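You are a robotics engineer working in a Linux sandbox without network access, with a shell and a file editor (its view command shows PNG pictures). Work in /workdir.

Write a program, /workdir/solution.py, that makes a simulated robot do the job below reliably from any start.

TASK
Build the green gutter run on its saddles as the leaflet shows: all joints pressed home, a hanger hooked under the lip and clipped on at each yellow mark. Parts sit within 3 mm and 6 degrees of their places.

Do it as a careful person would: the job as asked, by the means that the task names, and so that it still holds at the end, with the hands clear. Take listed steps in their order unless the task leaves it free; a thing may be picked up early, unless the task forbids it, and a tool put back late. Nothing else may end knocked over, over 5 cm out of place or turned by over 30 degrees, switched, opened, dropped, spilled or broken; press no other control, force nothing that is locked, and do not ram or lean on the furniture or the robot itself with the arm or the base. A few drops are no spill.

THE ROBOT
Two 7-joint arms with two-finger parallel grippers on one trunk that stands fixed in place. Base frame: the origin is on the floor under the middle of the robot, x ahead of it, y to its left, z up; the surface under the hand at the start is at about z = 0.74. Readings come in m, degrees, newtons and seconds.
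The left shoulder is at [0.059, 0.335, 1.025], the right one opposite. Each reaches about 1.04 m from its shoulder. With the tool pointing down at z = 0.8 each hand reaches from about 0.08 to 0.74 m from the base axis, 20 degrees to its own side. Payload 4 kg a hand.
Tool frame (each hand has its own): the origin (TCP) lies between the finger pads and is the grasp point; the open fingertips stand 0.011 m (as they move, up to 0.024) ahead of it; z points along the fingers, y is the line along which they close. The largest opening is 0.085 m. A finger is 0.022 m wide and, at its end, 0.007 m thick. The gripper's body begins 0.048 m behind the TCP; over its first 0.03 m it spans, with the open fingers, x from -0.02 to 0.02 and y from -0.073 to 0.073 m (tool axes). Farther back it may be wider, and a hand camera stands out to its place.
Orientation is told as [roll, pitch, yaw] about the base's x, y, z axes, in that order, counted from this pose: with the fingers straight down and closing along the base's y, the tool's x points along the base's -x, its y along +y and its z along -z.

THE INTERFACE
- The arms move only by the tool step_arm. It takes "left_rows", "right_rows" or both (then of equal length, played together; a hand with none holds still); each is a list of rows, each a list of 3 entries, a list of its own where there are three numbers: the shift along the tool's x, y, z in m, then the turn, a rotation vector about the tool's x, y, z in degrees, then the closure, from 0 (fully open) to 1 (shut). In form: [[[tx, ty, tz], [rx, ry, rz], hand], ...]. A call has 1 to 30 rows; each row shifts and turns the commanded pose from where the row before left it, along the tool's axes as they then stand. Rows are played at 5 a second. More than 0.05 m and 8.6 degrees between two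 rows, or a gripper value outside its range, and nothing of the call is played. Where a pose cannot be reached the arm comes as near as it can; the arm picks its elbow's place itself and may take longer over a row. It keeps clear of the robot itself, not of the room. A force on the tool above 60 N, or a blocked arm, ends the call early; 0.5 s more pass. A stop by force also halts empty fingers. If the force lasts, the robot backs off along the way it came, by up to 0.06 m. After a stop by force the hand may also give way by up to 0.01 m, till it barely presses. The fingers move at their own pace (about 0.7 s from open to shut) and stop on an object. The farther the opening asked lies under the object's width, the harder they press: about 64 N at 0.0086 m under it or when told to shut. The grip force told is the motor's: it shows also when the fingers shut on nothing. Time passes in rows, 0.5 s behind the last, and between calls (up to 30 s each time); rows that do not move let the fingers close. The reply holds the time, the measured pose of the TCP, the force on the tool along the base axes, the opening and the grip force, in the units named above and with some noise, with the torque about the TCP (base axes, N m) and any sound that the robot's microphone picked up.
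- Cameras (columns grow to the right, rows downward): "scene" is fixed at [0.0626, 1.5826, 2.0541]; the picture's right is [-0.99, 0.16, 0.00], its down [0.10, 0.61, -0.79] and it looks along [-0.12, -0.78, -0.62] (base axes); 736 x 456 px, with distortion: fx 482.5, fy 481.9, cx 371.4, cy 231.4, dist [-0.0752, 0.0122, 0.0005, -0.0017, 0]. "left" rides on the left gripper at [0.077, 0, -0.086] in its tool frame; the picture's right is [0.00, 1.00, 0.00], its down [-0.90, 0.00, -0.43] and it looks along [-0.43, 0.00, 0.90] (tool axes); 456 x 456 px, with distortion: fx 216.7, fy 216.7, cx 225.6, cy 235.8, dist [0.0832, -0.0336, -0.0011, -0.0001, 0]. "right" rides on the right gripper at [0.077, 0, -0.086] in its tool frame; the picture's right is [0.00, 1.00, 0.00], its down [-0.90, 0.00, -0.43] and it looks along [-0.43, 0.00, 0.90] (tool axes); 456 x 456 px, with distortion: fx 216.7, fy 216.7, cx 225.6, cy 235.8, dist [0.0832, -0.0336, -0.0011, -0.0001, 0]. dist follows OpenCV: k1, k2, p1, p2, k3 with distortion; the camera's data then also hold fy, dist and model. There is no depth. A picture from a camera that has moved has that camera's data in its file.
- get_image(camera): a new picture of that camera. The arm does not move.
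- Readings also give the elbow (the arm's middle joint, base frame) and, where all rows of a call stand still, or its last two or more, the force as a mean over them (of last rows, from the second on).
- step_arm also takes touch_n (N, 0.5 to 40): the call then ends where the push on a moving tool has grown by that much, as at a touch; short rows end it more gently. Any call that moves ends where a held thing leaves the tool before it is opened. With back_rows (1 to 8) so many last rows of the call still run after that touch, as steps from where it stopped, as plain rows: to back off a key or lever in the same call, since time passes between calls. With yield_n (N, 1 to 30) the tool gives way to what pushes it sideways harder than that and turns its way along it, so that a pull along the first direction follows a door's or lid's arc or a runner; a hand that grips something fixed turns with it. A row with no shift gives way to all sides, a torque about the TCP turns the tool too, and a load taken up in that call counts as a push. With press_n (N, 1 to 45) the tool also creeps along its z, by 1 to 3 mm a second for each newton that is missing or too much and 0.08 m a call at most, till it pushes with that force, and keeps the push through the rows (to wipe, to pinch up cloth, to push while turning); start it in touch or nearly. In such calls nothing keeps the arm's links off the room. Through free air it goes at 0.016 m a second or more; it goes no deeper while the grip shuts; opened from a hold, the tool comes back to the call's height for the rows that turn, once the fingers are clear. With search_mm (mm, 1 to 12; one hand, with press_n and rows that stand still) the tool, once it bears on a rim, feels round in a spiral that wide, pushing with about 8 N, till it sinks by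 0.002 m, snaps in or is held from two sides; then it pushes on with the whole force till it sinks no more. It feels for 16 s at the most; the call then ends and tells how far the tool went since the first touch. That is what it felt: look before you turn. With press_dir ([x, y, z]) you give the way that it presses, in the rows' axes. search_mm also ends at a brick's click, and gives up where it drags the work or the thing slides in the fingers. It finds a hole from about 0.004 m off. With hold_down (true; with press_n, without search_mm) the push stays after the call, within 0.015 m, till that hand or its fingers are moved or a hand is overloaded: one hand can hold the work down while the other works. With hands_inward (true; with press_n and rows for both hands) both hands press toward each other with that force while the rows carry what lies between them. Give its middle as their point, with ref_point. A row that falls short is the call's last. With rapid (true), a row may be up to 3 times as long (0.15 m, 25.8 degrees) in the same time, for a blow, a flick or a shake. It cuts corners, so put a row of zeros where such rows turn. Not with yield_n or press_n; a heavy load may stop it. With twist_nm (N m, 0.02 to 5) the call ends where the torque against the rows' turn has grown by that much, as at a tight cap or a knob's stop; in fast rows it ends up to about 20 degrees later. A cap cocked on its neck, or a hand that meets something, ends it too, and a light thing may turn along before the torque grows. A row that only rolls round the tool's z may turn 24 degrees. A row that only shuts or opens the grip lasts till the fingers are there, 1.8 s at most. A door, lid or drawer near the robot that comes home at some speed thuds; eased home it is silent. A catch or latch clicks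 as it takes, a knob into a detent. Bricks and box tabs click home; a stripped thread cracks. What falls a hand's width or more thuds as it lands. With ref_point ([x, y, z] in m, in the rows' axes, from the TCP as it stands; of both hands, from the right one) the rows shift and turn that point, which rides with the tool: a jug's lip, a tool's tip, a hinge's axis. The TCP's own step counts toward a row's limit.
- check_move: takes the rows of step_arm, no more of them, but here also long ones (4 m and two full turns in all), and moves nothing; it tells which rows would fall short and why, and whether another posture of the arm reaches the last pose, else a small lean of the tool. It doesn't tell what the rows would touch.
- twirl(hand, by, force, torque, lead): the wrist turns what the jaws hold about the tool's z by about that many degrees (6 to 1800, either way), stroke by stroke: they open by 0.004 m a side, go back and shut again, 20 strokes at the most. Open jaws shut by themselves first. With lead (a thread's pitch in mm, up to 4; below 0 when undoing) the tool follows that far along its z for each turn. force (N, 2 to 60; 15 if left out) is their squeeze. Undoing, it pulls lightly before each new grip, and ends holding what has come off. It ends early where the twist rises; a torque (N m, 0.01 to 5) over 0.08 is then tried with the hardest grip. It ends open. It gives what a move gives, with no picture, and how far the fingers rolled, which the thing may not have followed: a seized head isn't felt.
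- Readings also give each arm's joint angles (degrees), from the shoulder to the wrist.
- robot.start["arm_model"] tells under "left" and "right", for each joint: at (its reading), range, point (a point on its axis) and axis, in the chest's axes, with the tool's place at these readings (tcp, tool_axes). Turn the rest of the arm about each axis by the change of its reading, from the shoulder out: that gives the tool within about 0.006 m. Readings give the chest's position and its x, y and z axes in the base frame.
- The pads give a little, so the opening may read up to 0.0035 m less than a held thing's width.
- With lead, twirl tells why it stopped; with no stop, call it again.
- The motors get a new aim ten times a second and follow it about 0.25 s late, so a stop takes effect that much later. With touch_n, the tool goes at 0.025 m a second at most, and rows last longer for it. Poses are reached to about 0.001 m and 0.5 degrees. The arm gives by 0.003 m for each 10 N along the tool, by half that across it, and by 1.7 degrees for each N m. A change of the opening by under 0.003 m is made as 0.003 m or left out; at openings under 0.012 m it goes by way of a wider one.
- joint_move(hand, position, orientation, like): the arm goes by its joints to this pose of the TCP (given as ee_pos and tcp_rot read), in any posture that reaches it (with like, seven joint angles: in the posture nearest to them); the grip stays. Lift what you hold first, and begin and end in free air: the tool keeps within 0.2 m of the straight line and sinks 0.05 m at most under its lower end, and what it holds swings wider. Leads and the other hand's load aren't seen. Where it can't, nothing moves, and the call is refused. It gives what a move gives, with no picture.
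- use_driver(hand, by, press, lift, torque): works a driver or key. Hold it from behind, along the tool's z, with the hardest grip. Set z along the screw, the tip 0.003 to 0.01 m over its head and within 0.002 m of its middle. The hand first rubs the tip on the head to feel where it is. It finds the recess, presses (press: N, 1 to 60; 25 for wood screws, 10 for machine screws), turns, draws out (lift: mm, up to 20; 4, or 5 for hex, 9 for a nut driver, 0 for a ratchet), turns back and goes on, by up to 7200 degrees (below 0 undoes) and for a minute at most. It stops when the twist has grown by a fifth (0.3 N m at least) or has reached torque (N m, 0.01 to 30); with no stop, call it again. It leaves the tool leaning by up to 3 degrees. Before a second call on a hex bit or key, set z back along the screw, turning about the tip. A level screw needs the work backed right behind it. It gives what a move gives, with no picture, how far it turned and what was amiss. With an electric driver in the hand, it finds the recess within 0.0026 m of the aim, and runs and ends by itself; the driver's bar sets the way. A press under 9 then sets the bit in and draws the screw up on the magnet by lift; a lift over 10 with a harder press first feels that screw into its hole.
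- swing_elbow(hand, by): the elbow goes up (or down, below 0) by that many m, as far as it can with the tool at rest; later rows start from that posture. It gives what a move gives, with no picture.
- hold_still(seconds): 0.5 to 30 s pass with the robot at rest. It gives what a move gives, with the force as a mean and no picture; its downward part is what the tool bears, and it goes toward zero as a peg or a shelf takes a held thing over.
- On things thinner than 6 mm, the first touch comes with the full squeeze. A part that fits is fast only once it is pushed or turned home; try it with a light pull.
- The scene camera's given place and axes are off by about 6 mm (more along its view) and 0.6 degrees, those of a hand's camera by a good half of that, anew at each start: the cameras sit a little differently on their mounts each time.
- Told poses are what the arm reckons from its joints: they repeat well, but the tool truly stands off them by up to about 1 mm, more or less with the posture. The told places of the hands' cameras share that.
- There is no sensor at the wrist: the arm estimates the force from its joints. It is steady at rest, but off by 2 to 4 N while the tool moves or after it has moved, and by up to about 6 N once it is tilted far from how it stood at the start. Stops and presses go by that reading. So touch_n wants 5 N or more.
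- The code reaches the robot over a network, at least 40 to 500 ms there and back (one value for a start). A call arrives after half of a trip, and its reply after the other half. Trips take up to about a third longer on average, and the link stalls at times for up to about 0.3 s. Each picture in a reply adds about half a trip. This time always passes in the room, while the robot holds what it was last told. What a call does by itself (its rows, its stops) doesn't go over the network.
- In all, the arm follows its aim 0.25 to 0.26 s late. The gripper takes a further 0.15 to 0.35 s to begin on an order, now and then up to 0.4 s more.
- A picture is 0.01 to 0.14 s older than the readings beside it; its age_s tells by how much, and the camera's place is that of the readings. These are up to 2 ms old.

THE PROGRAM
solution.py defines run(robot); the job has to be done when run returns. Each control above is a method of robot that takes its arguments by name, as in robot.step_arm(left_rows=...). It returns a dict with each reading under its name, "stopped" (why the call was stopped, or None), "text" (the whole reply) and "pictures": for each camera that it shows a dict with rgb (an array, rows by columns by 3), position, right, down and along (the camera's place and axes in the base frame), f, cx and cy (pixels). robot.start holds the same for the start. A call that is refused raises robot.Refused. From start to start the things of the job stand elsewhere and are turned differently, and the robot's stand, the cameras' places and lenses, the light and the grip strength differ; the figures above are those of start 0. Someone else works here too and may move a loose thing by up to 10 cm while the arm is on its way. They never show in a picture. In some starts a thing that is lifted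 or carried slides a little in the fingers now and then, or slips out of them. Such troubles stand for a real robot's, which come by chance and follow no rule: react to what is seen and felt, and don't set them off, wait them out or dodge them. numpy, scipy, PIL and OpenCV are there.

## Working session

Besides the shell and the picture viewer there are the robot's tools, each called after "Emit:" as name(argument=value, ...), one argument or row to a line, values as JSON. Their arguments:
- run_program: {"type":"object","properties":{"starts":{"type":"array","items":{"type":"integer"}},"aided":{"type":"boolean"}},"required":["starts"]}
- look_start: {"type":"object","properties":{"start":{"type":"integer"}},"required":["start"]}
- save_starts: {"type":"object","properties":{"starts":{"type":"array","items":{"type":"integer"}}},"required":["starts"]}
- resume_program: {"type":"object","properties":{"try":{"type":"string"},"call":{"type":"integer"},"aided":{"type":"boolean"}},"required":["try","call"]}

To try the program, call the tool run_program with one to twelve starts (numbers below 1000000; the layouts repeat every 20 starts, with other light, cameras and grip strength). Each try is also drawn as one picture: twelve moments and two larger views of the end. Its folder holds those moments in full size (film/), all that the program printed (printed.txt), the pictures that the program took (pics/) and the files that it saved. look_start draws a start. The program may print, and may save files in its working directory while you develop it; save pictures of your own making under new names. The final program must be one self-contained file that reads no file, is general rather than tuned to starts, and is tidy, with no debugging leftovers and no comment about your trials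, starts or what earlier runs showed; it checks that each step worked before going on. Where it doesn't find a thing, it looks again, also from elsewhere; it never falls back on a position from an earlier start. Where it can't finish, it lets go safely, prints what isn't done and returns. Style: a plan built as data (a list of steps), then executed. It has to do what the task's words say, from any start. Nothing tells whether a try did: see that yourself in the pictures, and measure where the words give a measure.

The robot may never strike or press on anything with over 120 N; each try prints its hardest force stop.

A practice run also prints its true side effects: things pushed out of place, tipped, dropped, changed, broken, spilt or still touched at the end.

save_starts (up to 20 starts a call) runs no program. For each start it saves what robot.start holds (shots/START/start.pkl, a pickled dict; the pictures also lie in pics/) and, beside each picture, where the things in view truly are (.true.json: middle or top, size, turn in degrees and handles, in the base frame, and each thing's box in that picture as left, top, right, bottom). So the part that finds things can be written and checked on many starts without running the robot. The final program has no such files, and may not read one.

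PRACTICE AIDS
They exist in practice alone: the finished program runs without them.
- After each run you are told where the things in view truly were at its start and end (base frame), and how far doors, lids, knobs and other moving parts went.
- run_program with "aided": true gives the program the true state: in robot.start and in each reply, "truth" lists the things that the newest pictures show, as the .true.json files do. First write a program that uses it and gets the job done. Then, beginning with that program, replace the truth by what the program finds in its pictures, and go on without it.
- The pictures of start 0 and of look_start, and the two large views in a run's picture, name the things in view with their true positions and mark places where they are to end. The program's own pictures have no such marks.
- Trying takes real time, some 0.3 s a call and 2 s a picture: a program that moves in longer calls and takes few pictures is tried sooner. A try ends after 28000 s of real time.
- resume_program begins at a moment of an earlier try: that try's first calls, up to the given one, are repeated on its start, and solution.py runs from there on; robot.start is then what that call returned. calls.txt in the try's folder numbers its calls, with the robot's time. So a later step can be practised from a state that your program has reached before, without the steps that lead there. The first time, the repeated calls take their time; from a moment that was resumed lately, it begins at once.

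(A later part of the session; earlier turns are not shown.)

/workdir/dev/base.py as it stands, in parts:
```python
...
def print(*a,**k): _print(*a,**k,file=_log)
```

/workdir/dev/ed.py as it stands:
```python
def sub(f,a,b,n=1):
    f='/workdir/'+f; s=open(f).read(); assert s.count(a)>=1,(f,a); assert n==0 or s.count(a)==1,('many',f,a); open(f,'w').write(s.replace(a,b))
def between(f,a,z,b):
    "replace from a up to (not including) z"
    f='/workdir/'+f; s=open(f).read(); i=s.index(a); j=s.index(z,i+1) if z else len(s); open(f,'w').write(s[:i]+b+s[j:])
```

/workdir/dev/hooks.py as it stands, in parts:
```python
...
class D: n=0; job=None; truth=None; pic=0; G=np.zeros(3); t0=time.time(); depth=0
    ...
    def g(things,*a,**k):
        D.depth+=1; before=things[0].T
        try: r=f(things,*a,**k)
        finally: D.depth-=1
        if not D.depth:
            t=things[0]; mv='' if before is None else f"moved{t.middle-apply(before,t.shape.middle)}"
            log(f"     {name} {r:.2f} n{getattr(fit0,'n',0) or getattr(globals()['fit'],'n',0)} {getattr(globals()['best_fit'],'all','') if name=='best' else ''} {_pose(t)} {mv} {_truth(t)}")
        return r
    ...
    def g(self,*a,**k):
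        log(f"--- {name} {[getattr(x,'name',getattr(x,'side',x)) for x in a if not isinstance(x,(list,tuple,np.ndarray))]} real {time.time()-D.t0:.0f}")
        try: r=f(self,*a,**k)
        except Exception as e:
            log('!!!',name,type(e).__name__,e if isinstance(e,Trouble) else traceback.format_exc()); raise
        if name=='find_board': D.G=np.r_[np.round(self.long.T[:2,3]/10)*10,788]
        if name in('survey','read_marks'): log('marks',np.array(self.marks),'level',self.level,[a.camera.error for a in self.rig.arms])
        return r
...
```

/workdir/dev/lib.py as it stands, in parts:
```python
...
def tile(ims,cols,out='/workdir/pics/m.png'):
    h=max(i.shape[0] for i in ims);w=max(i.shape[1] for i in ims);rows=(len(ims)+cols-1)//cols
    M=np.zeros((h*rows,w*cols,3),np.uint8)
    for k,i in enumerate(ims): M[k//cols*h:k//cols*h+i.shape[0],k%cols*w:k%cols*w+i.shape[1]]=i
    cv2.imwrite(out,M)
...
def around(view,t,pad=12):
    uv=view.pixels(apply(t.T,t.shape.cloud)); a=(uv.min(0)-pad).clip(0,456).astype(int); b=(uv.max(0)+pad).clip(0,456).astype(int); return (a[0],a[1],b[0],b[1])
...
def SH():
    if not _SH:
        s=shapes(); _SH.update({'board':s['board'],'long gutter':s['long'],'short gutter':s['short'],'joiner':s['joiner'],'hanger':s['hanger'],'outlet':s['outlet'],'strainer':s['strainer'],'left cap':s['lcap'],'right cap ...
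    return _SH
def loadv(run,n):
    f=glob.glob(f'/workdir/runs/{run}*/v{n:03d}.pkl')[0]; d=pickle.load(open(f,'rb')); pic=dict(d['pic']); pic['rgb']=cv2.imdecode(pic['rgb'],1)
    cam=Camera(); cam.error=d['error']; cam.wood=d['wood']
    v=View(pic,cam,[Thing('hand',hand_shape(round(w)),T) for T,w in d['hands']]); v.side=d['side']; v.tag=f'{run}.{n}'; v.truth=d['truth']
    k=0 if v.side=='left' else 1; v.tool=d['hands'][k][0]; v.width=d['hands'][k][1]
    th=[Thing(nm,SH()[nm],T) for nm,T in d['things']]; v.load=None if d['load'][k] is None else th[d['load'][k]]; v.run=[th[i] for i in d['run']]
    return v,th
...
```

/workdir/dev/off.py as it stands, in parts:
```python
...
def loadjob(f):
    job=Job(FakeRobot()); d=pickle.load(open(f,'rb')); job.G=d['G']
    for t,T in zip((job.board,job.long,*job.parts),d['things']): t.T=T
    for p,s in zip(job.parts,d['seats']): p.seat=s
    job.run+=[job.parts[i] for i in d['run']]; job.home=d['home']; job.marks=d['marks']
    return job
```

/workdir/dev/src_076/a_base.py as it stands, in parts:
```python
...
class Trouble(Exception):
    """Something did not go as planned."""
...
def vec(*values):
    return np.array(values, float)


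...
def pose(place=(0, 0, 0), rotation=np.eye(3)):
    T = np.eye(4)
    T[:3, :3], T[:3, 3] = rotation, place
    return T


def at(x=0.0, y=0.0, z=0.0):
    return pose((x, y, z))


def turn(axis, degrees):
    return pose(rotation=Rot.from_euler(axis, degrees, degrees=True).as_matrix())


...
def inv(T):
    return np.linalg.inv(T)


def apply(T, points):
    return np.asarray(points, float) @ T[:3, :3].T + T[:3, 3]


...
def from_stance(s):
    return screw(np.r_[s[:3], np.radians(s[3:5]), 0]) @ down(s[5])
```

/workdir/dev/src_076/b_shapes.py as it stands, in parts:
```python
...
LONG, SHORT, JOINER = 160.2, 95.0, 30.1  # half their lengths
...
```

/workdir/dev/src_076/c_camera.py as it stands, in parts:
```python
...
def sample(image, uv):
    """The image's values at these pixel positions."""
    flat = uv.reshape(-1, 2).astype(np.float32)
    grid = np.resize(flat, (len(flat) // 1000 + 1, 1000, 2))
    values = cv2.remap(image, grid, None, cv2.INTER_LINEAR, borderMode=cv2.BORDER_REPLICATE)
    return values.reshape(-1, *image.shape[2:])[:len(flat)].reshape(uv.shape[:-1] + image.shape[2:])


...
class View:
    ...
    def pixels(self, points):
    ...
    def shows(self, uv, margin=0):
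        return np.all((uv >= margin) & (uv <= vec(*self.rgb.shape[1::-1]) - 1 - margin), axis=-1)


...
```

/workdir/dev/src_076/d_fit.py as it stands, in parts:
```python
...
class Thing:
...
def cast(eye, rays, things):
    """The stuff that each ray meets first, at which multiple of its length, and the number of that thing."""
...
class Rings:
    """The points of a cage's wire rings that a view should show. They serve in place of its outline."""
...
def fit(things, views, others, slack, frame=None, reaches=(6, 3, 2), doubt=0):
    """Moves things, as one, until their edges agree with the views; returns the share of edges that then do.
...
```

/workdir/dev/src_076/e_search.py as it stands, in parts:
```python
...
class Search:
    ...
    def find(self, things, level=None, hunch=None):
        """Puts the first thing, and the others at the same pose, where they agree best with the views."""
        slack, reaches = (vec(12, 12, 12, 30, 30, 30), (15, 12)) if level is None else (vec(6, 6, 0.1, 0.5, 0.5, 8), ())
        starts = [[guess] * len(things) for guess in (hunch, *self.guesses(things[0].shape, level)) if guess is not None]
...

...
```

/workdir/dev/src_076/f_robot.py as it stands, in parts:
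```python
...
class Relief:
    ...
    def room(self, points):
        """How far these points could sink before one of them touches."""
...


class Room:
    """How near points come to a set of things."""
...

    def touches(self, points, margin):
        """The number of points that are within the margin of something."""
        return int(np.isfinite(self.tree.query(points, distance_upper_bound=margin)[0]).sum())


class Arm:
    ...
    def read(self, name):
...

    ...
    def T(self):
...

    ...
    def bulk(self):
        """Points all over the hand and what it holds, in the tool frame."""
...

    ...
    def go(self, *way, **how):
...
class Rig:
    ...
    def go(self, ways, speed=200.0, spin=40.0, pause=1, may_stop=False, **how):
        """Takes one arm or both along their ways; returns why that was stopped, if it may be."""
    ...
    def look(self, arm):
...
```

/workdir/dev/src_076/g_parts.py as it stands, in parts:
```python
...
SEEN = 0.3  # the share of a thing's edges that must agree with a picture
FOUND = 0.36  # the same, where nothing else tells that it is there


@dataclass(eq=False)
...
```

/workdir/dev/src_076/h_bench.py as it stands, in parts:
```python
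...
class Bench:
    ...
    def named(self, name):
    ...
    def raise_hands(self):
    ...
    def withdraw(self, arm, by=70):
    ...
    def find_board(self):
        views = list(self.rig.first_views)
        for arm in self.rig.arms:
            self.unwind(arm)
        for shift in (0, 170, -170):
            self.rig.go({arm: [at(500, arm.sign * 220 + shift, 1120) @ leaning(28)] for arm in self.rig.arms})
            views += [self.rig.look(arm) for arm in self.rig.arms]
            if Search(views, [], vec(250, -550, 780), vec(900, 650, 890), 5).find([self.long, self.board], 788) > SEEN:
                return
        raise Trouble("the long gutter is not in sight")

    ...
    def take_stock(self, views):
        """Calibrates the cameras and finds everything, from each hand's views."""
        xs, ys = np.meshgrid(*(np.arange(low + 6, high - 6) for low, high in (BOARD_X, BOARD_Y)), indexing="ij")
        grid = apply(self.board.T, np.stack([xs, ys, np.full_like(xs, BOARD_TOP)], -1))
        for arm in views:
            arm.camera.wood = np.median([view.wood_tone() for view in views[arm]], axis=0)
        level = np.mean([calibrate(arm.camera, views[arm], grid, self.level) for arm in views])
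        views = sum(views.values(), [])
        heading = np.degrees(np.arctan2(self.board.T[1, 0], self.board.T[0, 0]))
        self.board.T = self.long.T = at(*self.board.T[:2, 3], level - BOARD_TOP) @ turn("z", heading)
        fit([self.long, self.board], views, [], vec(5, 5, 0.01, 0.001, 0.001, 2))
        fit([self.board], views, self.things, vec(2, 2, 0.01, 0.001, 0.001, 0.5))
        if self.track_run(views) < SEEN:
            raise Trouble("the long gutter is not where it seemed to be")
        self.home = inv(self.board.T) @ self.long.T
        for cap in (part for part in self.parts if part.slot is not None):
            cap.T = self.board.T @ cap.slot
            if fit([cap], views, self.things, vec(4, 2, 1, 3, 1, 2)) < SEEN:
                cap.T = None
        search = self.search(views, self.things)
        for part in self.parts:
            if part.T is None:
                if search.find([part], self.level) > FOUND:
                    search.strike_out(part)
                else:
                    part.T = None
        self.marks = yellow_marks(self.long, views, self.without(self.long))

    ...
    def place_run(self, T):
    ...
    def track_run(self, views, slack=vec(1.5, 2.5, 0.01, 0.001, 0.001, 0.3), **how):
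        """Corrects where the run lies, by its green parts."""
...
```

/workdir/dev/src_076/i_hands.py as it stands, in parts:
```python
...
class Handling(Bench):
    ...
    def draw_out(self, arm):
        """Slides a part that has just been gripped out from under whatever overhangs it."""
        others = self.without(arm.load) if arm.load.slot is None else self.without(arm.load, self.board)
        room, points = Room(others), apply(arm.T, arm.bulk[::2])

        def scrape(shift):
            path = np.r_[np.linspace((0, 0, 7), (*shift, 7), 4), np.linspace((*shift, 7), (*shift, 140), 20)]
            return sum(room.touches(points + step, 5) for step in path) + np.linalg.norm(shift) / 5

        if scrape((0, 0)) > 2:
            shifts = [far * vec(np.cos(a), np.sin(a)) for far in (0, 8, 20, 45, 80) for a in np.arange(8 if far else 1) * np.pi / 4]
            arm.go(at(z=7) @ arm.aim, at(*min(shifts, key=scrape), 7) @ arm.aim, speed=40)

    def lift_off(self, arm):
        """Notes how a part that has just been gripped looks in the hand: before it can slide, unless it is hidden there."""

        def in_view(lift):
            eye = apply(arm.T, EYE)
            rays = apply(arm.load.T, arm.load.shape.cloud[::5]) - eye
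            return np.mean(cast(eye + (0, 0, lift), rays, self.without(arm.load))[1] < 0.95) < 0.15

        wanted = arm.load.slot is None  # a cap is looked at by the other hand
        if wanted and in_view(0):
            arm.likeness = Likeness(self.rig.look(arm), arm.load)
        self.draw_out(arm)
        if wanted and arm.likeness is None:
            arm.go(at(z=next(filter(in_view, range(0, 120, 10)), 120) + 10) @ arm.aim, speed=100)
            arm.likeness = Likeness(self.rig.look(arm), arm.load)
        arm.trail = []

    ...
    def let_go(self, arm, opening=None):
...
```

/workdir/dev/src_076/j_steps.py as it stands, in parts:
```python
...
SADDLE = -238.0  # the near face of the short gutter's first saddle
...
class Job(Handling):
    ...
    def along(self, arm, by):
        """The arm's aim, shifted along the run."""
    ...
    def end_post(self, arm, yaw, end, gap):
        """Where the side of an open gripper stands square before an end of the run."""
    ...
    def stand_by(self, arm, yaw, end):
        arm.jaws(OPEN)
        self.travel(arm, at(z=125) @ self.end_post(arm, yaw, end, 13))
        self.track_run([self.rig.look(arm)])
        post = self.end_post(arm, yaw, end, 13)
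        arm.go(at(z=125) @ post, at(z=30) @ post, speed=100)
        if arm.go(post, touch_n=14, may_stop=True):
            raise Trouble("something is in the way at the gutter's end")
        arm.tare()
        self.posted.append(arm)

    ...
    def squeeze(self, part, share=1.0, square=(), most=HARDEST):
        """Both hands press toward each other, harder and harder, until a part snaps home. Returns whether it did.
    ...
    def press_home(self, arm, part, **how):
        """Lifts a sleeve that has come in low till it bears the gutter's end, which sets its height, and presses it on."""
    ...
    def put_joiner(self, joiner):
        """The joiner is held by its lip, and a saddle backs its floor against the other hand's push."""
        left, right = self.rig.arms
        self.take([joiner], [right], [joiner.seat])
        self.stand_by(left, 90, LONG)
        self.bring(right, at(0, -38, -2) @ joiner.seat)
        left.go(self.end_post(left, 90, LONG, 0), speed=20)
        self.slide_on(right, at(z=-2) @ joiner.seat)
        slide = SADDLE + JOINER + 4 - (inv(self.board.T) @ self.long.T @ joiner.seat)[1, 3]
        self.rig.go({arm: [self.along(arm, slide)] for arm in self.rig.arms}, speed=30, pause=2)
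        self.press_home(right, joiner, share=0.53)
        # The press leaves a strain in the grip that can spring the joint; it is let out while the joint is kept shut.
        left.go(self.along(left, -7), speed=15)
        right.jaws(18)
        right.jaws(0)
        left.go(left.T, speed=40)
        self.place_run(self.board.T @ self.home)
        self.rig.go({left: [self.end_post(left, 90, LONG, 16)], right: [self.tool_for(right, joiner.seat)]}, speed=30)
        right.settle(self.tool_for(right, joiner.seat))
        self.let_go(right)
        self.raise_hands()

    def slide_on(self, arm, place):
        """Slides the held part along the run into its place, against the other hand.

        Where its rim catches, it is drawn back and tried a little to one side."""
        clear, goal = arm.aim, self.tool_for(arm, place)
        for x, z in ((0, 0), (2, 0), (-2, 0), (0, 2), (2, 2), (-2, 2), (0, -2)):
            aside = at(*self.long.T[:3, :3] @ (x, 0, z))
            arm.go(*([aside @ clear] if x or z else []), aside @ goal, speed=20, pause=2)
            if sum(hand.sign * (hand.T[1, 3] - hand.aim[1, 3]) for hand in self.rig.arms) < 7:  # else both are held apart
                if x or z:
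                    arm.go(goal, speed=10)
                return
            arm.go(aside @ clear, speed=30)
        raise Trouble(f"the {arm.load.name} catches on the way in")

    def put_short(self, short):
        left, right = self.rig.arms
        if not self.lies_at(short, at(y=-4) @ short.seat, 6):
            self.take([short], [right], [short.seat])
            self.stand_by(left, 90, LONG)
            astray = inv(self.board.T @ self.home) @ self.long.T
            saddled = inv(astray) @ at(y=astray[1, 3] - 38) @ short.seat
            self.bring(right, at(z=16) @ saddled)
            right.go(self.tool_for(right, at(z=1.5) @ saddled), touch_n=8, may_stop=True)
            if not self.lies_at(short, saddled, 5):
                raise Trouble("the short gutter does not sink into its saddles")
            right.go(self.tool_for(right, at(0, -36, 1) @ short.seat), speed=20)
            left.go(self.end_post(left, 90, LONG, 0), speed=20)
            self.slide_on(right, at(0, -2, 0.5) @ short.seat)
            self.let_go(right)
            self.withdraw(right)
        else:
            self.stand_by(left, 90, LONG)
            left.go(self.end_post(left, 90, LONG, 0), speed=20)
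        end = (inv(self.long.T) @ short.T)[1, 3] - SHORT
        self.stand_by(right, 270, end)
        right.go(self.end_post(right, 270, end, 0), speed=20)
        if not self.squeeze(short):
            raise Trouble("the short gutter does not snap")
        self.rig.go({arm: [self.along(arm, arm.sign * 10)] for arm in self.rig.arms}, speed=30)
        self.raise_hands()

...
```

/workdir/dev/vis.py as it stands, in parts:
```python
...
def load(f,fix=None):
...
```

```bash
cd /workdir && cat dev/ed.py && cat > /tmp/e.py <<'E'
exec(open('/workdir/dev/ed.py').read())
# 1. find_board
sub('g_parts.py','''FOUND = 0.36  # the same, where nothing else tells that it is there
''','''FOUND = 0.36  # the same, where nothing else tells that it is there
GLIMPSED = 0.18  # the same, where the camera's place is known only roughly or little of the thing is in view
''')
sub('h_bench.py','find([self.long, self.board], 788) > SEEN:','find([self.long, self.board], 788) > GLIMPSED:')
sub('h_bench.py','fit([self.long, self.board], views, [], vec(5, 5, 0.01, 0.001, 0.001, 2))','fit([self.long, self.board], views, [], vec(8, 8, 0.01, 0.001, 0.001, 2), reaches=(12, 9, 5, 3, 2))')
# 2. joiner / short
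sub('j_steps.py','''        self.track_run([self.rig.look(arm)])
        post = self.end_post''','''        if self.track_run([self.rig.look(arm)]) < GLIMPSED and arm is self.left:
            raise Trouble("the long gutter is not where it should be")
        post = self.end_post''')
between('j_steps.py','        slide = SADDLE + JOINER + 4','    def slide_on','''        self.shift_run(SADDLE + JOINER + 4 - (inv(self.board.T) @ self.long.T @ joiner.seat)[1, 3])
        self.press_home(right, joiner, share=0.53)
        # The press leaves a strain in the grip that can spring the joint; it is let out while the joint is kept shut.
        left.go(self.along(left, -7), speed=15)
        self.let_go(right)
        self.withdraw(right)
        left.go(self.along(left, 17), speed=20)
        self.place_run(self.long.T @ at(y=-2))
        self.raise_hands()

    def shift_run(self, by):
        """Both hands, which have the run between them, slide it along its saddles."""
        self.rig.go({arm: [self.along(arm, by)] for arm in self.rig.arms}, speed=30, pause=2)
        self.place_run(self.long.T @ at(y=by))

''')
sub('j_steps.py','''        right.go(self.end_post(right, 270, end, 0), speed=20)
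        if not self.squeeze(short):''','''        right.go(self.end_post(right, 270, end, 0), speed=20)
        self.shift_run(2 - (inv(self.board.T @ self.home) @ self.long.T)[1, 3])
        if not self.squeeze(short):''')
# 3. draw out
between('i_hands.py','        room, points = Room(others), apply(arm.T, arm.bulk[::2])','    def lift_off','''        room, points = Room(others), apply(arm.T, arm.bulk[::2])

        def scrape(shift):
            aside = np.linspace((0, 0, 7), (*shift, 7), int(np.linalg.norm(shift) / 3) + 2)
            path = np.r_[aside, np.linspace((*shift, 7), (*shift, 140), 45)]
            return np.sum((4 - room.distances(points + path[:, None], 4).min(axis=0)) ** 2) + np.linalg.norm(shift) / 2

        if scrape((0, 0)) > 4:
            x, y = self.long.T[:2, :2].T
            shifts = [far * (np.cos(a) * x + np.sin(a) * y) for far in (0, 8, 20, 36, 45, 80) for a in np.arange(8 if far else 1) * np.pi / 4]
            arm.go(at(z=7) @ arm.aim, at(*min(shifts, key=scrape), 7) @ arm.aim, speed=40)

''')
sub('f_robot.py','''    def touches(self, points, margin):
        """The number of points that are within the margin of something."""
        return int(np.isfinite(self.tree.query(points, distance_upper_bound=margin)[0]).sum())
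''','''    def distances(self, points, most):
        return self.tree.query(points, distance_upper_bound=most)[0].clip(None, most)

    def touches(self, points, margin):
        """Whether any of the points is within the margin of something."""
        return self.distances(points, margin).min() < margin
''')
E
python3 /tmp/e.py; grep -n "touches" src/*.py
```

```text
def sub(f,a,b,n=1):
    f='/workdir/'+f; s=open(f).read(); assert s.count(a)>=1,(f,a); assert n==0 or s.count(a)==1,('many',f,a); open(f,'w').write(s.replace(a,b))
def between(f,a,z,b):
    "replace from a up to (not including) z"
    f='/workdir/'+f; s=open(f).read(); i=s.index(a); j=s.index(z,i+1) if z else len(s); open(f,'w').write(s[:i]+b+s[j:])
src/f_robot.py:20:        """How far these points could sink before one of them touches."""
src/f_robot.py:31:    def touches(self, points, margin):
src/i_hands.py:17:            if points[:, 2].min() < self.level - 10 or room.touches(points, 2.5 if closed else 3):
src/i_hands.py:102:            return sum(room.touches(points + step, 5) for step in path) + np.linalg.norm(shift) / 5
src/i_hands.py:199:                    and (orientation is None or not room.touches(points + (0, 0, 13), 12)) and self.fits(room, T, grip)):
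src/i_hands.py:253:                and room.touches(apply(other.T, other.shape.cloud), 70)]Traceback (most recent call last):
  File "/tmp/e.py", line 3, in <module>
    sub('g_parts.py','''FOUND = 0.36  # the same, where nothing else tells that it is there
    ~~~^^^^^^^^^^^^^^^^^^^^^^^^^^^^^^^^^^^^^^^^^^^^^^^^^^^^^^^^^^^^^^^^^^^^^^^^^^^^^^^^^^^^
    ''','''FOUND = 0.36  # the same, where nothing else tells that it is there
    ^^^^^^^^^^^^^^^^^^^^^^^^^^^^^^^^^^^^^^^^^^^^^^^^^^^^^^^^^^^^^^^^^^^^^^^^^^
    GLIMPSED = 0.18  # the same, where the camera's place is known only roughly or little of the thing is in view
    ^^^^^^^^^^^^^^^^^^^^^^^^^^^^^^^^^^^^^^^^^^^^^^^^^^^^^^^^^^^^^^^^^^^^^^^^^^^^^^^^^^^^^^^^^^^^^^^^^^^^^^^^^^^^^
    ''')
    ^^^^
  File "<string>", line 2, in sub
FileNotFoundError: [Errno 2] No such file or directory: '/workdir/g_parts.py'
```

```bash
cd /workdir && sed -i "s/sub('\([a-j]_\)/sub('src\/\1/; s/between('\([a-j]_\)/between('src\/\1/" /tmp/e.py && python3 /tmp/e.py && sed -n '/def put_joiner/,/def slide_on/p' src/j_steps.py && cat dev/off.py dev/reseek.py
```

```text
    def put_joiner(self, joiner):
        """The joiner is held by its lip, and a saddle backs its floor against the other hand's push."""
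        left, right = self.rig.arms
        self.take([joiner], [right], [joiner.seat])
        self.stand_by(left, 90, LONG)
        self.bring(right, at(0, -38, -2) @ joiner.seat)
        left.go(self.end_post(left, 90, LONG, 0), speed=20)
        self.slide_on(right, at(z=-2) @ joiner.seat)
        self.shift_run(SADDLE + JOINER + 4 - (inv(self.board.T) @ self.long.T @ joiner.seat)[1, 3])
        self.press_home(right, joiner, share=0.53)
        # The press leaves a strain in the grip that can spring the joint; it is let out while the joint is kept shut.
        left.go(self.along(left, -7), speed=15)
        self.let_go(right)
        self.withdraw(right)
        left.go(self.along(left, 17), speed=20)
        self.place_run(self.long.T @ at(y=-2))
        self.raise_hands()

    def shift_run(self, by):
        """Both hands, which have the run between them, slide it along its saddles."""
        self.rig.go({arm: [self.along(arm, by)] for arm in self.rig.arms}, speed=30, pause=2)
        self.place_run(self.long.T @ at(y=by))

    def slide_on(self, arm, place):
exec(open('/workdir/dev/lib.py').read())
class FakeRobot:
    class Refused(Exception): pass
    def __init__(self):
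        self.start=pickle.load(open(sorted(glob.glob('/workdir/shots/*/start.pkl'))[0],'rb'))
def loadjob(f):
    job=Job(FakeRobot()); d=pickle.load(open(f,'rb')); job.G=d['G']
    for t,T in zip((job.board,job.long,*job.parts),d['things']): t.T=T
    for p,s in zip(job.parts,d['seats']): p.seat=s
    job.run+=[job.parts[i] for i in d['run']]; job.home=d['home']; job.marks=d['marks']
    return job
exec(open('/workdir/dev/lib.py').read())
def reseek(run,ns,name,show=True):
    vs=[loadv(run,n) for n in ns]; th=vs[0][1]; views=[v for v,_ in vs]
    part=next(p for p in kit() if p.name==name); N={'left cap':'left-hand','right cap':'right-hand','short gutter':'short'}.get(name,name)
    eye=np.mean([apply(v.T,(0,0,290)) for v in views],0)
    cands=[u for v in views for u in v.truth if N in u['name'] and not any(t.name==name and np.linalg.norm(t.middle-np.array(u['centre'])*1000)<6 for t in th)]
    u=min(cands,key=lambda u:np.linalg.norm(np.array(u['centre'])*1000-eye)); c=np.array(u['centre'])*1000
    level=th[0].T[2,3]+BOARD_TOP; t0=time.time()
    s=Search(views,th,np.r_[c[:2]-190,level-15],np.r_[c[:2]+190,level+160]); r=s.find([part])
    mid=(lambda p:(p.min(0)+p.max(0))/2)(apply(part.T,part.shape.cloud))
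    print(run,name,f'{time.time()-t0:.0f}s',round(r,2),best_fit.all,'err',part.middle-c,Rot.from_matrix(part.T[:3,:3]).as_euler('xyz',degrees=True),u.get('tilt'))
    return [zoom(v,th+[part],part,380,match=True,only=[name],gain=1.3) for v in views]
if __name__=='__main__':
    a=sys.argv; tile(reseek(a[1],eval(a[2]),a[3]),4)
```

```bash
cd /workdir && cat > /tmp/t.py <<'E'
exec(open('/workdir/dev/off.py').read())
job=loadjob('/workdir/runs/076_start301/s130.pkl'); G=job.G
arm=job.right; j=job.named('joiner')
for dx in (0,-1.5,1.5):
  for dy in (0,6,-6):
    j.T=at(*(G+(1.2+dx,-160.2+dy,9.7)))@turn('z',-0.6)@at(*-j.shape.middle)
    T=from_stance(np.r_[G+(67.1+dx,-185.8+dy,20),29.5,-0.3,269])
    type(arm).T=property(lambda s:T); type(arm).width=property(lambda s:3.2)
    arm.load=j; arm.held=inv(T)@j.T; arm.aim=T
    out=[]
    arm.go=lambda *w,**k: out.append(w[-1][:3,3]-T[:3,3])
    t=time.time(); job.draw_out(arm); print(dx,dy,out,round(time.time()-t,1))
# normal picks
job=loadjob('/workdir/runs/076_start301/s023.pkl')
for p in job.parts:
    arm=job.right; g=p.grips[0]; T=p.T@g.tool
    type(arm).T=property(lambda s:T); type(arm).width=property(lambda s:g.width)
    arm.load=p; arm.held=inv(T)@p.T; arm.aim=T; out=[]
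    arm.go=lambda *w,**k: out.append(w[-1][:3,3]-T[:3,3])
    t=time.time(); job.draw_out(arm); print(p.name,out,round(time.time()-t,1))
E
python3 /tmp/t.py
```

```text
0 0 [array([  0.11, -36.  ,   7.  ])] 2.4
0 6 [array([  0.14, -45.  ,   7.  ])] 2.5
0 -6 [array([  0.11, -36.  ,   7.  ])] 2.3
-1.5 0 [array([  0.11, -36.  ,   7.  ])] 2.4
-1.5 6 [array([  0.14, -45.  ,   7.  ])] 2.3
-1.5 -6 [array([  0.11, -36.  ,   7.  ])] 2.2
1.5 0 [array([  0.11, -36.  ,   7.  ])] 2.2
1.5 6 [array([  0.14, -45.  ,   7.  ])] 2.6
1.5 -6 [array([  0.11, -36.  ,   7.  ])] 2.4
joiner [] 0.1
short gutter [] 0.1
hanger [] 0.1
hanger [] 0.1
hanger [] 0.1
outlet [] 0.1
strainer [] 0.1
left cap [] 0.0
right cap [] 0.0
```

```bash
cd /workdir && grep -h "best.*strainer" runs/07*/log.txt runs/05*/log.txt runs/06*/log.txt | sed -E 's/ +/ /g; s/\[ /[/g' | awk '{print}' | cut -c1-190 | sort | awk 'NR<=45' | sed -E 's/n[0-9]+ \[[^]]*\]//'
```

```text
 best 0.15  strainer [15.9 21.4 -0.1] [0. -0. -123.8] err[324.9 618.4 759.9] y-167.0 t83
 best 0.19  strainer [45.9 347.8 1.2] [-0. -0. -105.9] err[4.9 5.8 0.2] y-5.0 t0
 best 0.24  strainer [48.1 235.3 -0.1] [0. -0. 167.9] err[357.1 832.3 759.9] y-167.0 t83
 best 0.24  strainer [22.4 23.2 1.7] [0. 0. -16.3] err[-18.6 -318.8 0.7] y-5.0 t0
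 best 0.25  strainer [34.6 272.8 -0.1] [0. -0. -36.5] err[343.6 869.8 759.9] y-167.0 t83
 best 0.26  strainer [41.4 342.3 1.7] [-0. 0. -111.1] err[0.4 0.3 0.7] y-5.0 t0
 best 0.27  strainer [15.6 20.7 -0.1] [0. -0. -129.4] err[324.6 617.7 759.9] y-167.0 t83
 best 0.27  strainer [46.6 345.9 0.4] [7.9 8.4 -107.8] moved[5.2 3.4 -1.3] err[5.6 3.9 -0.6] y-5.0 t0
 best 0.28  strainer [-325. 170.3 -0.1] [0. -0. -46.] err[-16. 767.3 759.9] y-167.0 t83
 best 0.30  strainer [41.3 342.6 1.7] [0. 0. -98.3] err[0.3 0.6 0.7] y-5.0 t0
 best 0.31  strainer [19.1 23.3 1.7] [-0. -0. -126.1] err[-21.9 -318.7 0.7] y-5.0 t0
 best 0.31  strainer [-305.4 228.7 -10.9] [-37.2 -78.2 -47.7] moved[19.6 58.4 -10.8] err[3.6 825.7 749.1] y-167.0 t83
 best 0.35  strainer [-66.7 61.6 35.9] [-141.3 23.4 -170.2] moved[-22.3 27.5 34.9] err[125.3 -181.4 795.9] y103.0 t83
 best 0.36  strainer [20.4 21.4 20.4] [-178. 11. 64.9] moved[4.4 0. 20.5] err[329.4 618.4 780.4] y-167.0 t83
 best 0.40  strainer [-39.9 84.8 80.4] [85.4 31.5 84.3] moved[-74.5 -187.9 80.4] err[269.1 681.8 840.4] y-167.0 t83
 best 0.40  strainer [14.6 24.8 27.5] [164. 16. 117.2] moved[-4.5 1.4 25.8] err[-26.4 -317.2 26.5] y-5.0 t0
 best 0.41  strainer [23.6 23.5 -9.5] [4.3 2.6 -34.2] moved[1.2 0.4 -11.2] err[-17.4 -318.5 -10.5] y-5.0 t0
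 best 0.41  strainer [-21.7 349.3 0.7] [0.1 0. -83.3] err[0.3 0.3 -0.3] y30.0 t0
 best 0.42  strainer [-39.9 89. 77.5] [74.7 76.1 73.3] moved[-88. -146.3 77.5] err[269.1 686. 837.5] y-167.0 t83
 best 0.42  strainer [8.1 339.9 1.7] [0. -0.1 21.5] err[0.1 1.9 0.7] y115.0 t0
 best 0.42  strainer [-44.4 34.1 1.1] [0. -0. -40.4] err[147.6 -208.9 761.1] y103.0 t83
 best 0.47  strainer [8.6 338.1 1.1] [0. -0. -58.] err[0.6 0.1 0.1] y115.0 t0
 best 0.49  strainer [-246.3 210.6 1. ] [0. 0.1 -8.1] err[-0.3 -0.4 -0. ] y-16.0 t0
 best 0.51  strainer [41.5 342.5 1.4] [-0. 0.1 -99.4] err[0.5 0.5 0.4] y-5.0 t0
 best 0.52  strainer [17.3 17.2 1.7] [153.4 18.7 53.9] moved[1.7 -3.5 1.8] err[326.3 614.2 761.7] y-167.0 t83
 best 0.52  strainer [-246.3 210.7 0.8] [-0. 0. -121.6] err[-0.3 -0.3 -0.2] y-16.0 t0
 best 0.55  strainer [-234.3 230.5 0.9] [0.1 0.1 5.6] err[-0.3 0.5 -0.1] y131.0 t0
 best 0.55  strainer [-213.4 171.6 1.7] [0.1 -0. -31.3] err[-0.4 0.6 0.7] y11.0 t0
 best 0.55  strainer [-235.9 94.8 0.4] [0.1 -0.2 -121.8] err[0.1 0.8 -0.6] y83.0 t0
 best 0.56  strainer [-245.8 46.9 0.9] [0.1 -0. 141.7] err[0.2 -0.1 -0.1] y84.0 t0
 best 0.56  strainer [-213.2 171.5 1.7] [0.1 -0. -31.5] err[-0.2 0.5 0.7] y11.0 t0
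 best 0.57  strainer [-187.9 288.2 1.7] [0. 0.1 49.5] err[0.1 0.2 0.7] y-93.0 t0
 best 0.61  strainer [-140.3 306.4 0.4] [-0.1 -0. -23. ] err[-0.3 -0.6 -0.6] y102.0 t0
 best 0.65  strainer [-6.7 321.3 1.3] [0. 0. -29.3] err[0.3 0.3 0.3] y-8.0 t0
 best 0.68  strainer [-18.2 322.7 1.8] [-0. 0. -102.] err[-0.2 -0.3 0.8] y-177.0 t0
 best 0.70  strainer [-3.4 326.3 1.6] [-0.1 -0. -131.8] 
 best 0.70  strainer [-1.4 339.3 0.4] [-0. 0. -127.8] err[-1.4 0.3 -0.6] y147.0 t0
 best 0.73  strainer [-180.4 285.8 -0.1] [0.1 -0. 34.6] err[-1.4 -0.2 -1.1] y-112.0 t0
 best 0.75  strainer [-224.9 174.9 1.1] [0. 0. 55.7] err[-0.9 -0.1 0.1] y94.0 t0
 best 0.75  strainer [-180.1 285.8 -0.2] [-0.1 0. -102.6] err[-1.1 -0.2 -1.2] y-112.0 t0
 best 0.75  strainer [-237.5 220.5 1.6] [0. 0. 16.5] err[-1.5 0.5 0.6] y24.0 t0
 best 0.76  strainer [-180.1 285.9 -0.2] [0. -0. 9.8] err[-1.1 -0.1 -1.2] y-112.0 t0
 best 0.79  strainer [-190.1 270.2 1.2] [0. -0. 52.4] err[-0.1 0.2 0.2] y147.0 t0
 best 0.79  strainer [-161.2 190.3 1.1] [0.1 0.1 35.3] err[-1.2 0.3 0.1] y90.0 t0
 best 0.85  strainer [-160. 190.6 0.9] [-0. -0.1 -170.7] err[-0. 0.6 -0.1] y90.0 t0
```

```bash
cd /workdir && grep -l "strainer \[  *41.5  *342.5\|strainer \[ *14.6 " runs/0*/log.txt; for r in $(grep -l "strainer \[ *14.6 " runs/0*/log.txt); do awk '/^#/{n=$1} /strainer/{print n,$0}' $r | sed -E 's/ +/ /g; s/\[ /[/g; s/n[0-9]+ \[[^]]*\]//' | cut -c1-170; done; grep -c "" /dev/null; grep -l "strainer \[ *-21.7\|strainer \[ *8.1 " runs/0*/log.txt
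```

```text
runs/057_start12/log.txt
runs/059_start12/log.txt
#23 best 0.26  strainer [41.4 342.3 1.7] [-0. 0. -111.1] err[0.4 0.3 0.7] y-5.0 t0
#234 === set the strainer into the outlet (state 234)
#234 --- put_strainer ['strainer'] real 516
#234 --- seek ['strainer'] real 516
#241 best 0.30  strainer [41.3 342.6 1.7] [0. 0. -98.3] err[0.3 0.6 0.7] y-5.0 t0
#241 best 0.27  strainer [46.6 345.9 0.4] [7.9 8.4 -107.8] moved[5.2 3.4 -1.3] err[5.6 3.9 -0.6] y-5.0 t0
#247 best 0.31  strainer [19.1 23.3 1.7] [-0. -0. -126.1] err[-21.9 -318.7 0.7] y-5.0 t0
#247 best 0.40  strainer [14.6 24.8 27.5] [164. 16. 117.2] moved[-4.5 1.4 25.8] err[-26.4 -317.2 26.5] y-5.0 t0
#247 --- free_up ['strainer'] real 552
#247 --- relay ['strainer'] real 552
#250 fit 0.17 n136 strainer [18.5 24. 27.5] [-179.6 22.5 164.5] moved[3.8 -0.7 -0. ] err[-22.5 -318. 26.5] y-5.0 t0
#250 --- seek ['strainer'] real 559
#256 best 0.24  strainer [22.4 23.2 1.7] [0. 0. -16.3] err[-18.6 -318.8 0.7] y-5.0 t0
#256 best 0.41  strainer [23.6 23.5 -9.5] [4.3 2.6 -34.2] moved[1.2 0.4 -11.2] err[-17.4 -318.5 -10.5] y-5.0 t0
#256 --- free_up ['strainer'] real 574
#256 --- relay ['strainer'] real 574
#291 --- free_up ['strainer'] real 648
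#291 --- relay ['strainer'] real 648
#329 --- free_up ['strainer'] real 725
#329 --- relay ['strainer'] real 725
#357 --- free_up ['strainer'] real 788
#357 --- relay ['strainer'] real 788
#379 --- free_up ['strainer'] real 833
#379 --- relay ['strainer'] real 833
#416 --- free_up ['strainer'] real 907
#416 --- relay ['strainer'] real 907
#452 --- free_up ['strainer'] real 975
#452 --- relay ['strainer'] real 975
#474 --- free_up ['strainer'] real 1023
#474 --- relay ['strainer'] real 1023
#496 --- free_up ['strainer'] real 1070
#496 --- relay ['strainer'] real 1070
#518 !!! take Trouble the strainer cannot be taken
#518 !!! put_strainer Trouble the strainer cannot be taken
#527 === set the strainer into the outlet (state 527)
#527 --- put_strainer ['strainer'] real 1128
#527 --- free_up ['strainer'] real 1128
#527 --- relay ['strainer'] real 1128
#550 --- free_up ['strainer'] real 1175
#550 --- relay ['strainer'] real 1175
#572 --- free_up ['strainer'] real 1220
#572 --- relay ['strainer'] real 1220
#594 --- free_up ['strainer'] real 1262
#594 --- relay ['strainer'] real 1262
#617 --- free_up ['strainer'] real 1308
#617 --- relay ['strainer'] real 1308
#639 --- free_up ['strainer'] real 1351
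#639 --- relay ['strainer'] real 1351
#661 --- free_up ['strainer'] real 1399
#661 --- relay ['strainer'] real 1399
#683 --- free_up ['strainer'] real 1449
#683 --- relay ['strainer'] real 1449
#719 --- free_up ['strainer'] real 1523
#719 --- relay ['strainer'] real 1523
#741 --- free_up ['strainer'] real 1572
#741 --- relay ['strainer'] real 1572
#764 !!! take Trouble the strainer cannot be taken
#764 !!! put_strainer Trouble the strainer cannot be taken
#773 === set the strainer into the outlet (state 773)
#773 --- put_strainer ['strainer'] real 1638
#773 --- free_up ['strainer'] real 1638
#773 --- relay ['strainer'] real 1638
#795 --- free_up ['strainer'] real 1685
#795 --- relay ['strainer'] real 1685
#818 --- free_up ['strainer'] real 1735
#818 --- relay ['strainer'] real 1735
#839 --- free_up ['strainer'] real 1777
#839 --- relay ['strainer'] real 1777
#861 --- free_up ['strainer'] real 1820
#861 --- relay ['strainer'] real 1820
#882 --- free_up ['strainer'] real 1860
#882 --- relay ['strainer'] real 1860
#904 --- free_up ['strainer'] real 1899
#904 --- relay ['strainer'] real 1899
#926 --- free_up ['strainer'] real 1944
#926 --- relay ['strainer'] real 1944
#948 --- free_up ['strainer'] real 1994
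#948 --- relay ['strainer'] real 1994
#970 --- free_up ['strainer'] real 2043
#970 --- relay ['strainer'] real 2043
#1031 !!! put_strainer Trouble the right cap is not in sight
#1040 === set the strainer into the outlet (state 1040)
#1040 --- put_strainer ['strainer'] real 2203
#1040 --- free_up ['strainer'] real 2203
#1040 --- relay ['strainer'] real 2203
#1040 !!! free_up Trouble there is no way to take the strainer
#1040 !!! take Trouble there is no way to take the strainer
#1040 !!! put_strainer Trouble there is no way to take the strainer
#1049 === set the strainer into the outlet (state 1049)
#1049 --- put_strainer ['strainer'] real 2220
#1049 --- free_up ['strainer'] real 2220
#1049 --- relay ['strainer'] real 2220
#1049 !!! free_up Trouble there is no way to take the strainer
#1049 !!! take Trouble there is no way to take the strainer
#1049 !!! put_strainer Trouble there is no way to take the strainer
0
runs/051_start24/log.txt
runs/053_start3/log.txt
runs/053_start4/log.txt
```

```bash
cd /workdir && awk '/^#/{n=$1} /best.*strainer/{print n,$0}' runs/076_start200/log.txt runs/059_start12/log.txt | sed -E 's/ +/ /g; s/\[ /[/g; s/n[0-9]+ \[[^]]*\]//' | cut -c1-150; ls runs/076_start200/v4[4-9]* runs/059_start12/v2[2-9]*; sed -n 1,40p dev/resurvey.py
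```

```text
#23 best 0.73  strainer [-180.4 285.8 -0.1] [0.1 -0. 34.6] err[-1.4 -0.2 -1.1] y-112.0 t0
#450 best 0.28  strainer [-325. 170.3 -0.1] [0. -0. -46.] err[-16. 767.3 759.9] y-167.0 t83
#450 best 0.31  strainer [-305.4 228.7 -10.9] [-37.2 -78.2 -47.7] moved[19.6 58.4 -10.8] err[3.6 825.7 749.1] y-167.0 t83
#458 best 0.25  strainer [34.6 272.8 -0.1] [0. -0. -36.5] err[343.6 869.8 759.9] y-167.0 t83
#458 best 0.40  strainer [-39.9 84.8 80.4] [85.4 31.5 84.3] moved[-74.5 -187.9 80.4] err[269.1 681.8 840.4] y-167.0 t83
#484 best 0.15  strainer [15.9 21.4 -0.1] [0. -0. -123.8] err[324.9 618.4 759.9] y-167.0 t83
#484 best 0.36  strainer [20.4 21.4 20.4] [-178. 11. 64.9] moved[4.4 0. 20.5] err[329.4 618.4 780.4] y-167.0 t83
#492 best 0.24  strainer [48.1 235.3 -0.1] [0. -0. 167.9] err[357.1 832.3 759.9] y-167.0 t83
#492 best 0.42  strainer [-39.9 89. 77.5] [74.7 76.1 73.3] moved[-88. -146.3 77.5] err[269.1 686. 837.5] y-167.0 t83
#505 best 0.27  strainer [15.6 20.7 -0.1] [0. -0. -129.4] err[324.6 617.7 759.9] y-167.0 t83
#505 best 0.52  strainer [17.3 17.2 1.7] [153.4 18.7 53.9] moved[1.7 -3.5 1.8] err[326.3 614.2 761.7] y-167.0 t83
#23 best 0.51  strainer [41.5 342.5 1.4] [-0. 0.1 -99.4] err[0.5 0.5 0.4] y-5.0 t0
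runs/059_start12/v220.pkl
runs/059_start12/v222.pkl
runs/059_start12/v225.pkl
runs/059_start12/v228.pkl
runs/059_start12/v231.pkl
runs/059_start12/v247.pkl
runs/059_start12/v253.pkl
runs/059_start12/v255.pkl
runs/059_start12/v258.pkl
runs/059_start12/v260.pkl
runs/059_start12/v262.pkl
runs/059_start12/v268.pkl
runs/059_start12/v271.pkl
runs/059_start12/v281.pkl
runs/059_start12/v283.pkl
runs/076_start200/v440.pkl
runs/076_start200/v444.pkl
runs/076_start200/v446.pkl
runs/076_start200/v448.pkl
runs/076_start200/v450.pkl
runs/076_start200/v452.pkl
runs/076_start200/v454.pkl
runs/076_start200/v456.pkl
runs/076_start200/v458.pkl
runs/076_start200/v461.pkl
runs/076_start200/v464.pkl
runs/076_start200/v472.pkl
runs/076_start200/v473.pkl
runs/076_start200/v475.pkl
runs/076_start200/v476.pkl
runs/076_start200/v478.pkl
runs/076_start200/v480.pkl
runs/076_start200/v482.pkl
runs/076_start200/v484.pkl
runs/076_start200/v486.pkl
runs/076_start200/v488.pkl
runs/076_start200/v490.pkl
runs/076_start200/v492.pkl
runs/076_start200/v495.pkl
runs/076_start200/v497.pkl
runs/076_start200/v499.pkl
exec(open('/workdir/dev/lib.py').read())
class A:
    def __init__(s): s.camera=Camera()
def resurvey(run):
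    ns=[int(f[-7:-4]) for f in sorted(glob.glob(f'runs/{run}*/v0[012]*.pkl'))]
    b=Job.__new__(Job); b.board,b.long=Thing("board", board_shape()), Thing("long gutter", gutter_shape(LONG, HOLE)); b.parts,b.run=kit(),[b.long]
    arms={'left':A(),'right':A()}; views={a:[] for a in arms.values()}; T=[]
    for n in ns:
        v,th=loadv(run,n)
        T+=v.truth or []
        if len(th)!=2: continue
        b.board.T=b.long.T=th[0].T; a=arms[v.side]
        if a.camera.wood is None: a.camera.wood=v.camera.wood
        v.camera=a.camera; views[a].append(v)
    t0=time.time(); sc={}
    f0=Search.find
    def f(s,things,level=None):
        r=f0(s,things,level); sc[things[0]]=r; return r
    Search.find=f
    b.take_stock(views); Search.find=f0; v.truth=T
    print(run,f'{time.time()-t0:.0f}s',' '.join(f"{p.name[:3]}:{sc.get(p,0):.2f}"+('?' if p.T is None else str((p.middle-np.array(tr(v,p)['centre'])*1000)[:2].round(1)).replace('  ',' ')) for p in b.parts),np.round(b.marks,1))
    return b,sum(views.values(),[])
if __name__=='__main__':
    for r in sys.argv[1:]: resurvey(r)
```

```bash
cd /workdir && cat > /tmp/t.py <<'E'
exec(open('/workdir/dev/lib.py').read())
ims=[]
def show(run,ns,mid,eul):
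    for n in ns:
        v,th=loadv(run,n); G=np.r_[np.round(th[1].T[:2,3]/10)*10,788]
        G=pickle.load(open(glob.glob(f'runs/{run}/s023.pkl')[0],'rb'))['G']
        t=Thing('strainer',SH()['strainer']); t.T=pose(G+mid,Rot.from_euler('xyz',eul,degrees=True).as_matrix())@at(*-t.shape.middle)
        b=around(v,t,10); x0,y0,x1,y1=b
        if min(x1-x0,y1-y0)<10: continue
        s=220/max(x1-x0,y1-y0)
        a=cv2.resize(v.rgb[y0:y1,x0:x1,::-1].astype(np.uint8),None,fx=s,fy=s,interpolation=cv2.INTER_CUBIC)
        m=cv2.resize((v.mesh[y0:y1,x0:x1]/0.1*255).clip(0,255).astype(np.uint8),None,fx=s,fy=s)
        r=Rings(v,t,[x for x in th if x.name!='strainer'])
        cv2.putText(a,f'{n} {r.trust:.2f}',(2,14),0,0.5,(0,255,255),1)
        ims.extend([a,cv2.cvtColor(m,cv2.COLOR_GRAY2BGR)])
show('076_start200',(452,454,456,458),(-39.9,84.8,80.4),(85.4,31.5,84.3))
show('076_start200',(499,501,503,505),(17.3,17.2,1.7),(153.4,18.7,53.9))
show('057_start12',(237,239,241),(41.3,342.6,1.7),(0,0,0))
show('059_start12',(7,10,13,16,19,22),(41.3,342.6,1.7),(0,0,0))
tile(ims,8)
E
python3 /tmp/t.py
```

```text
(no output)
```

View /workdir/pics/m.png

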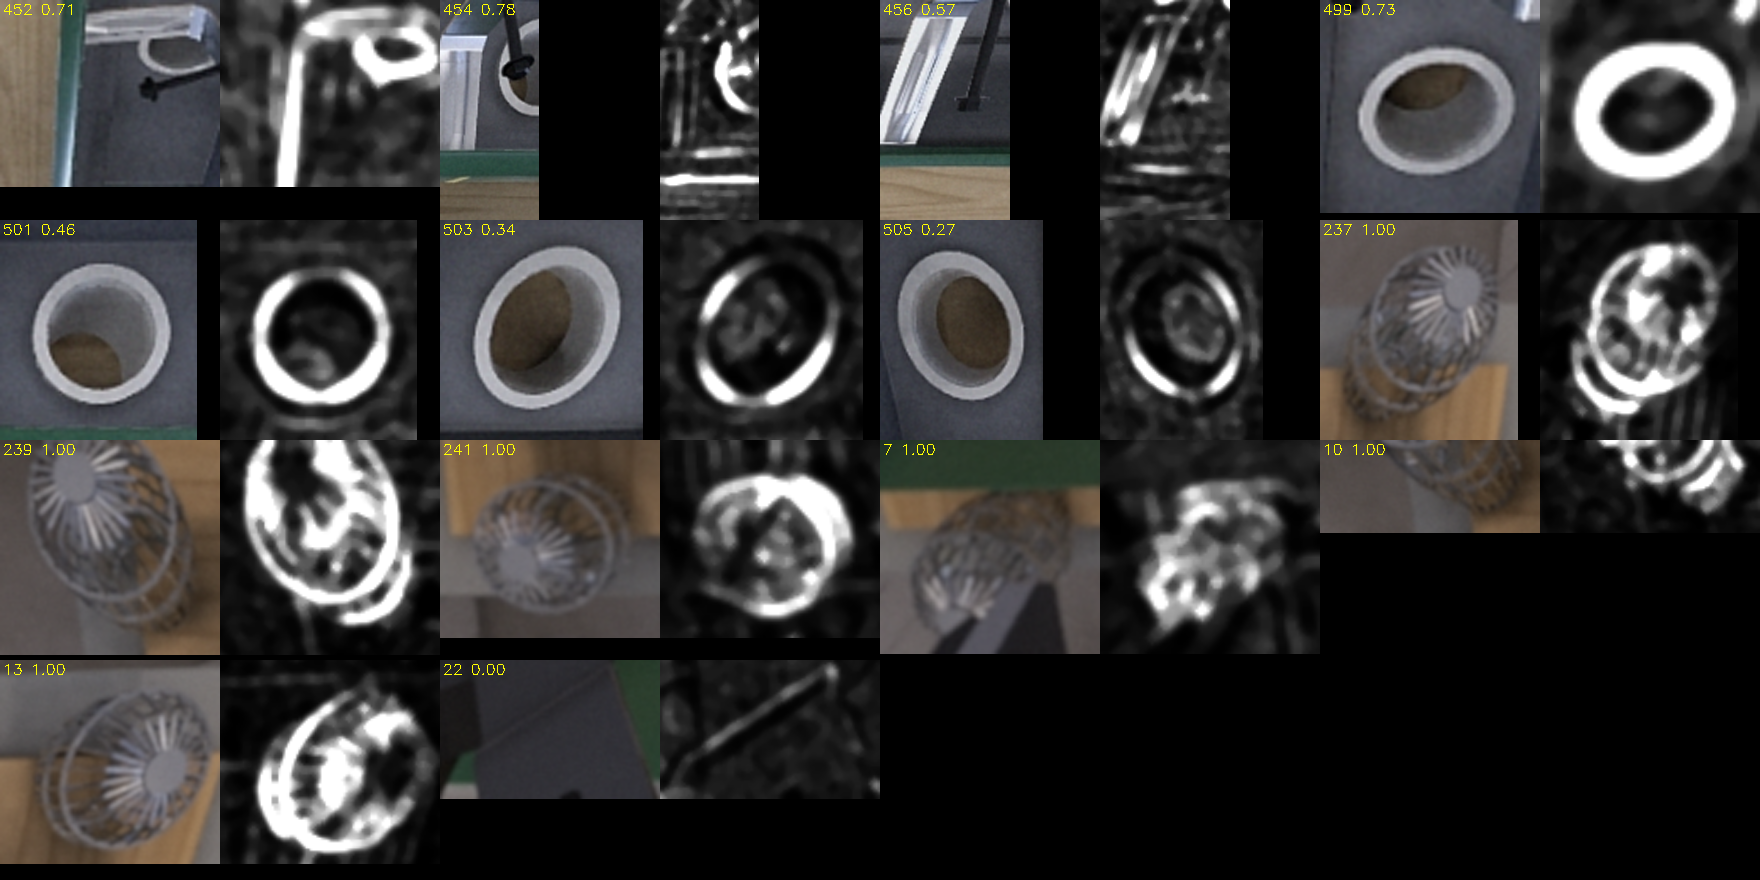

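```bash
cd /workdir && cat > /tmp/t.py <<'E'
exec(open('/workdir/dev/lib.py').read())
from multiprocessing import Pool
def one(d):
    out=[]
    run=d.split('/')[1]
    for f in sorted(glob.glob(d+'/v*.pkl')):
        dd=pickle.load(open(f,'rb'))
        u=[t for t in dd['truth'] or [] if 'strainer' in t['name']]
        if not u or u[0].get('tilt',0)>10: continue
        v,th=loadv(run,int(f[-7:-4]))
        t=Thing('s',SH()['strainer'],pose(np.array(u[0]['centre'])*1000)@at(0,0,-37.5))
        eye=v.T[:3,3]; others=[x for x in th if x.name!='strainer']
        ins=apply(t.T,t.shape.cloud[::3]*(0.8,0.8,0.9)+(0,0,4))
        seen=v.shows(v.pixels(ins),5)&(cast(eye,ins-eye,[*others,*v.near])[1]>0.99)
        if seen.mean()<0.5: continue
        out.append((np.percentile(sample(v.mesh,v.pixels(ins))[seen],30),np.linalg.norm(eye-t.middle)))
    return run,np.array(out)
if __name__=='__main__':
    ds=[d for d in sorted(glob.glob('runs/05[3-9]*')+glob.glob('runs/062*')+glob.glob('runs/076*')) if glob.glob(d+'/v*.pkl')]
    for run,o in Pool(6).map(one,ds):
        if len(o):
            near=o[o[:,1]<340]
            if len(near): print(run,len(near),np.percentile(near[:,0]*1000,[0,20,50]).round(0), 'close',(o[o[:,1]<200][:,0]*1000).round(0)[:8])
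E
nproc; time python3 /tmp/t.py
```

```text
2multiprocessing.pool.RemoteTraceback: 
"""
Traceback (most recent call last):
  File "/tmp/t.py", line 10, in one
    v,th=loadv(run,int(f[-7:-4]))
         ~~~~~^^^^^^^^^^^^^^^^^^^
  File "<string>", line 91, in loadv
IndexError: list index out of range
"""

The above exception was the direct cause of the following exception:

Traceback (most recent call last):
  File "/tmp/t.py", line 20, in <module>
    for run,o in Pool(6).map(one,ds):
                 ~~~~~~~~~~~^^^^^^^^
IndexError: list index out of range

real	0m25.721s
user	0m47.038s
sys	0m1.939s
```

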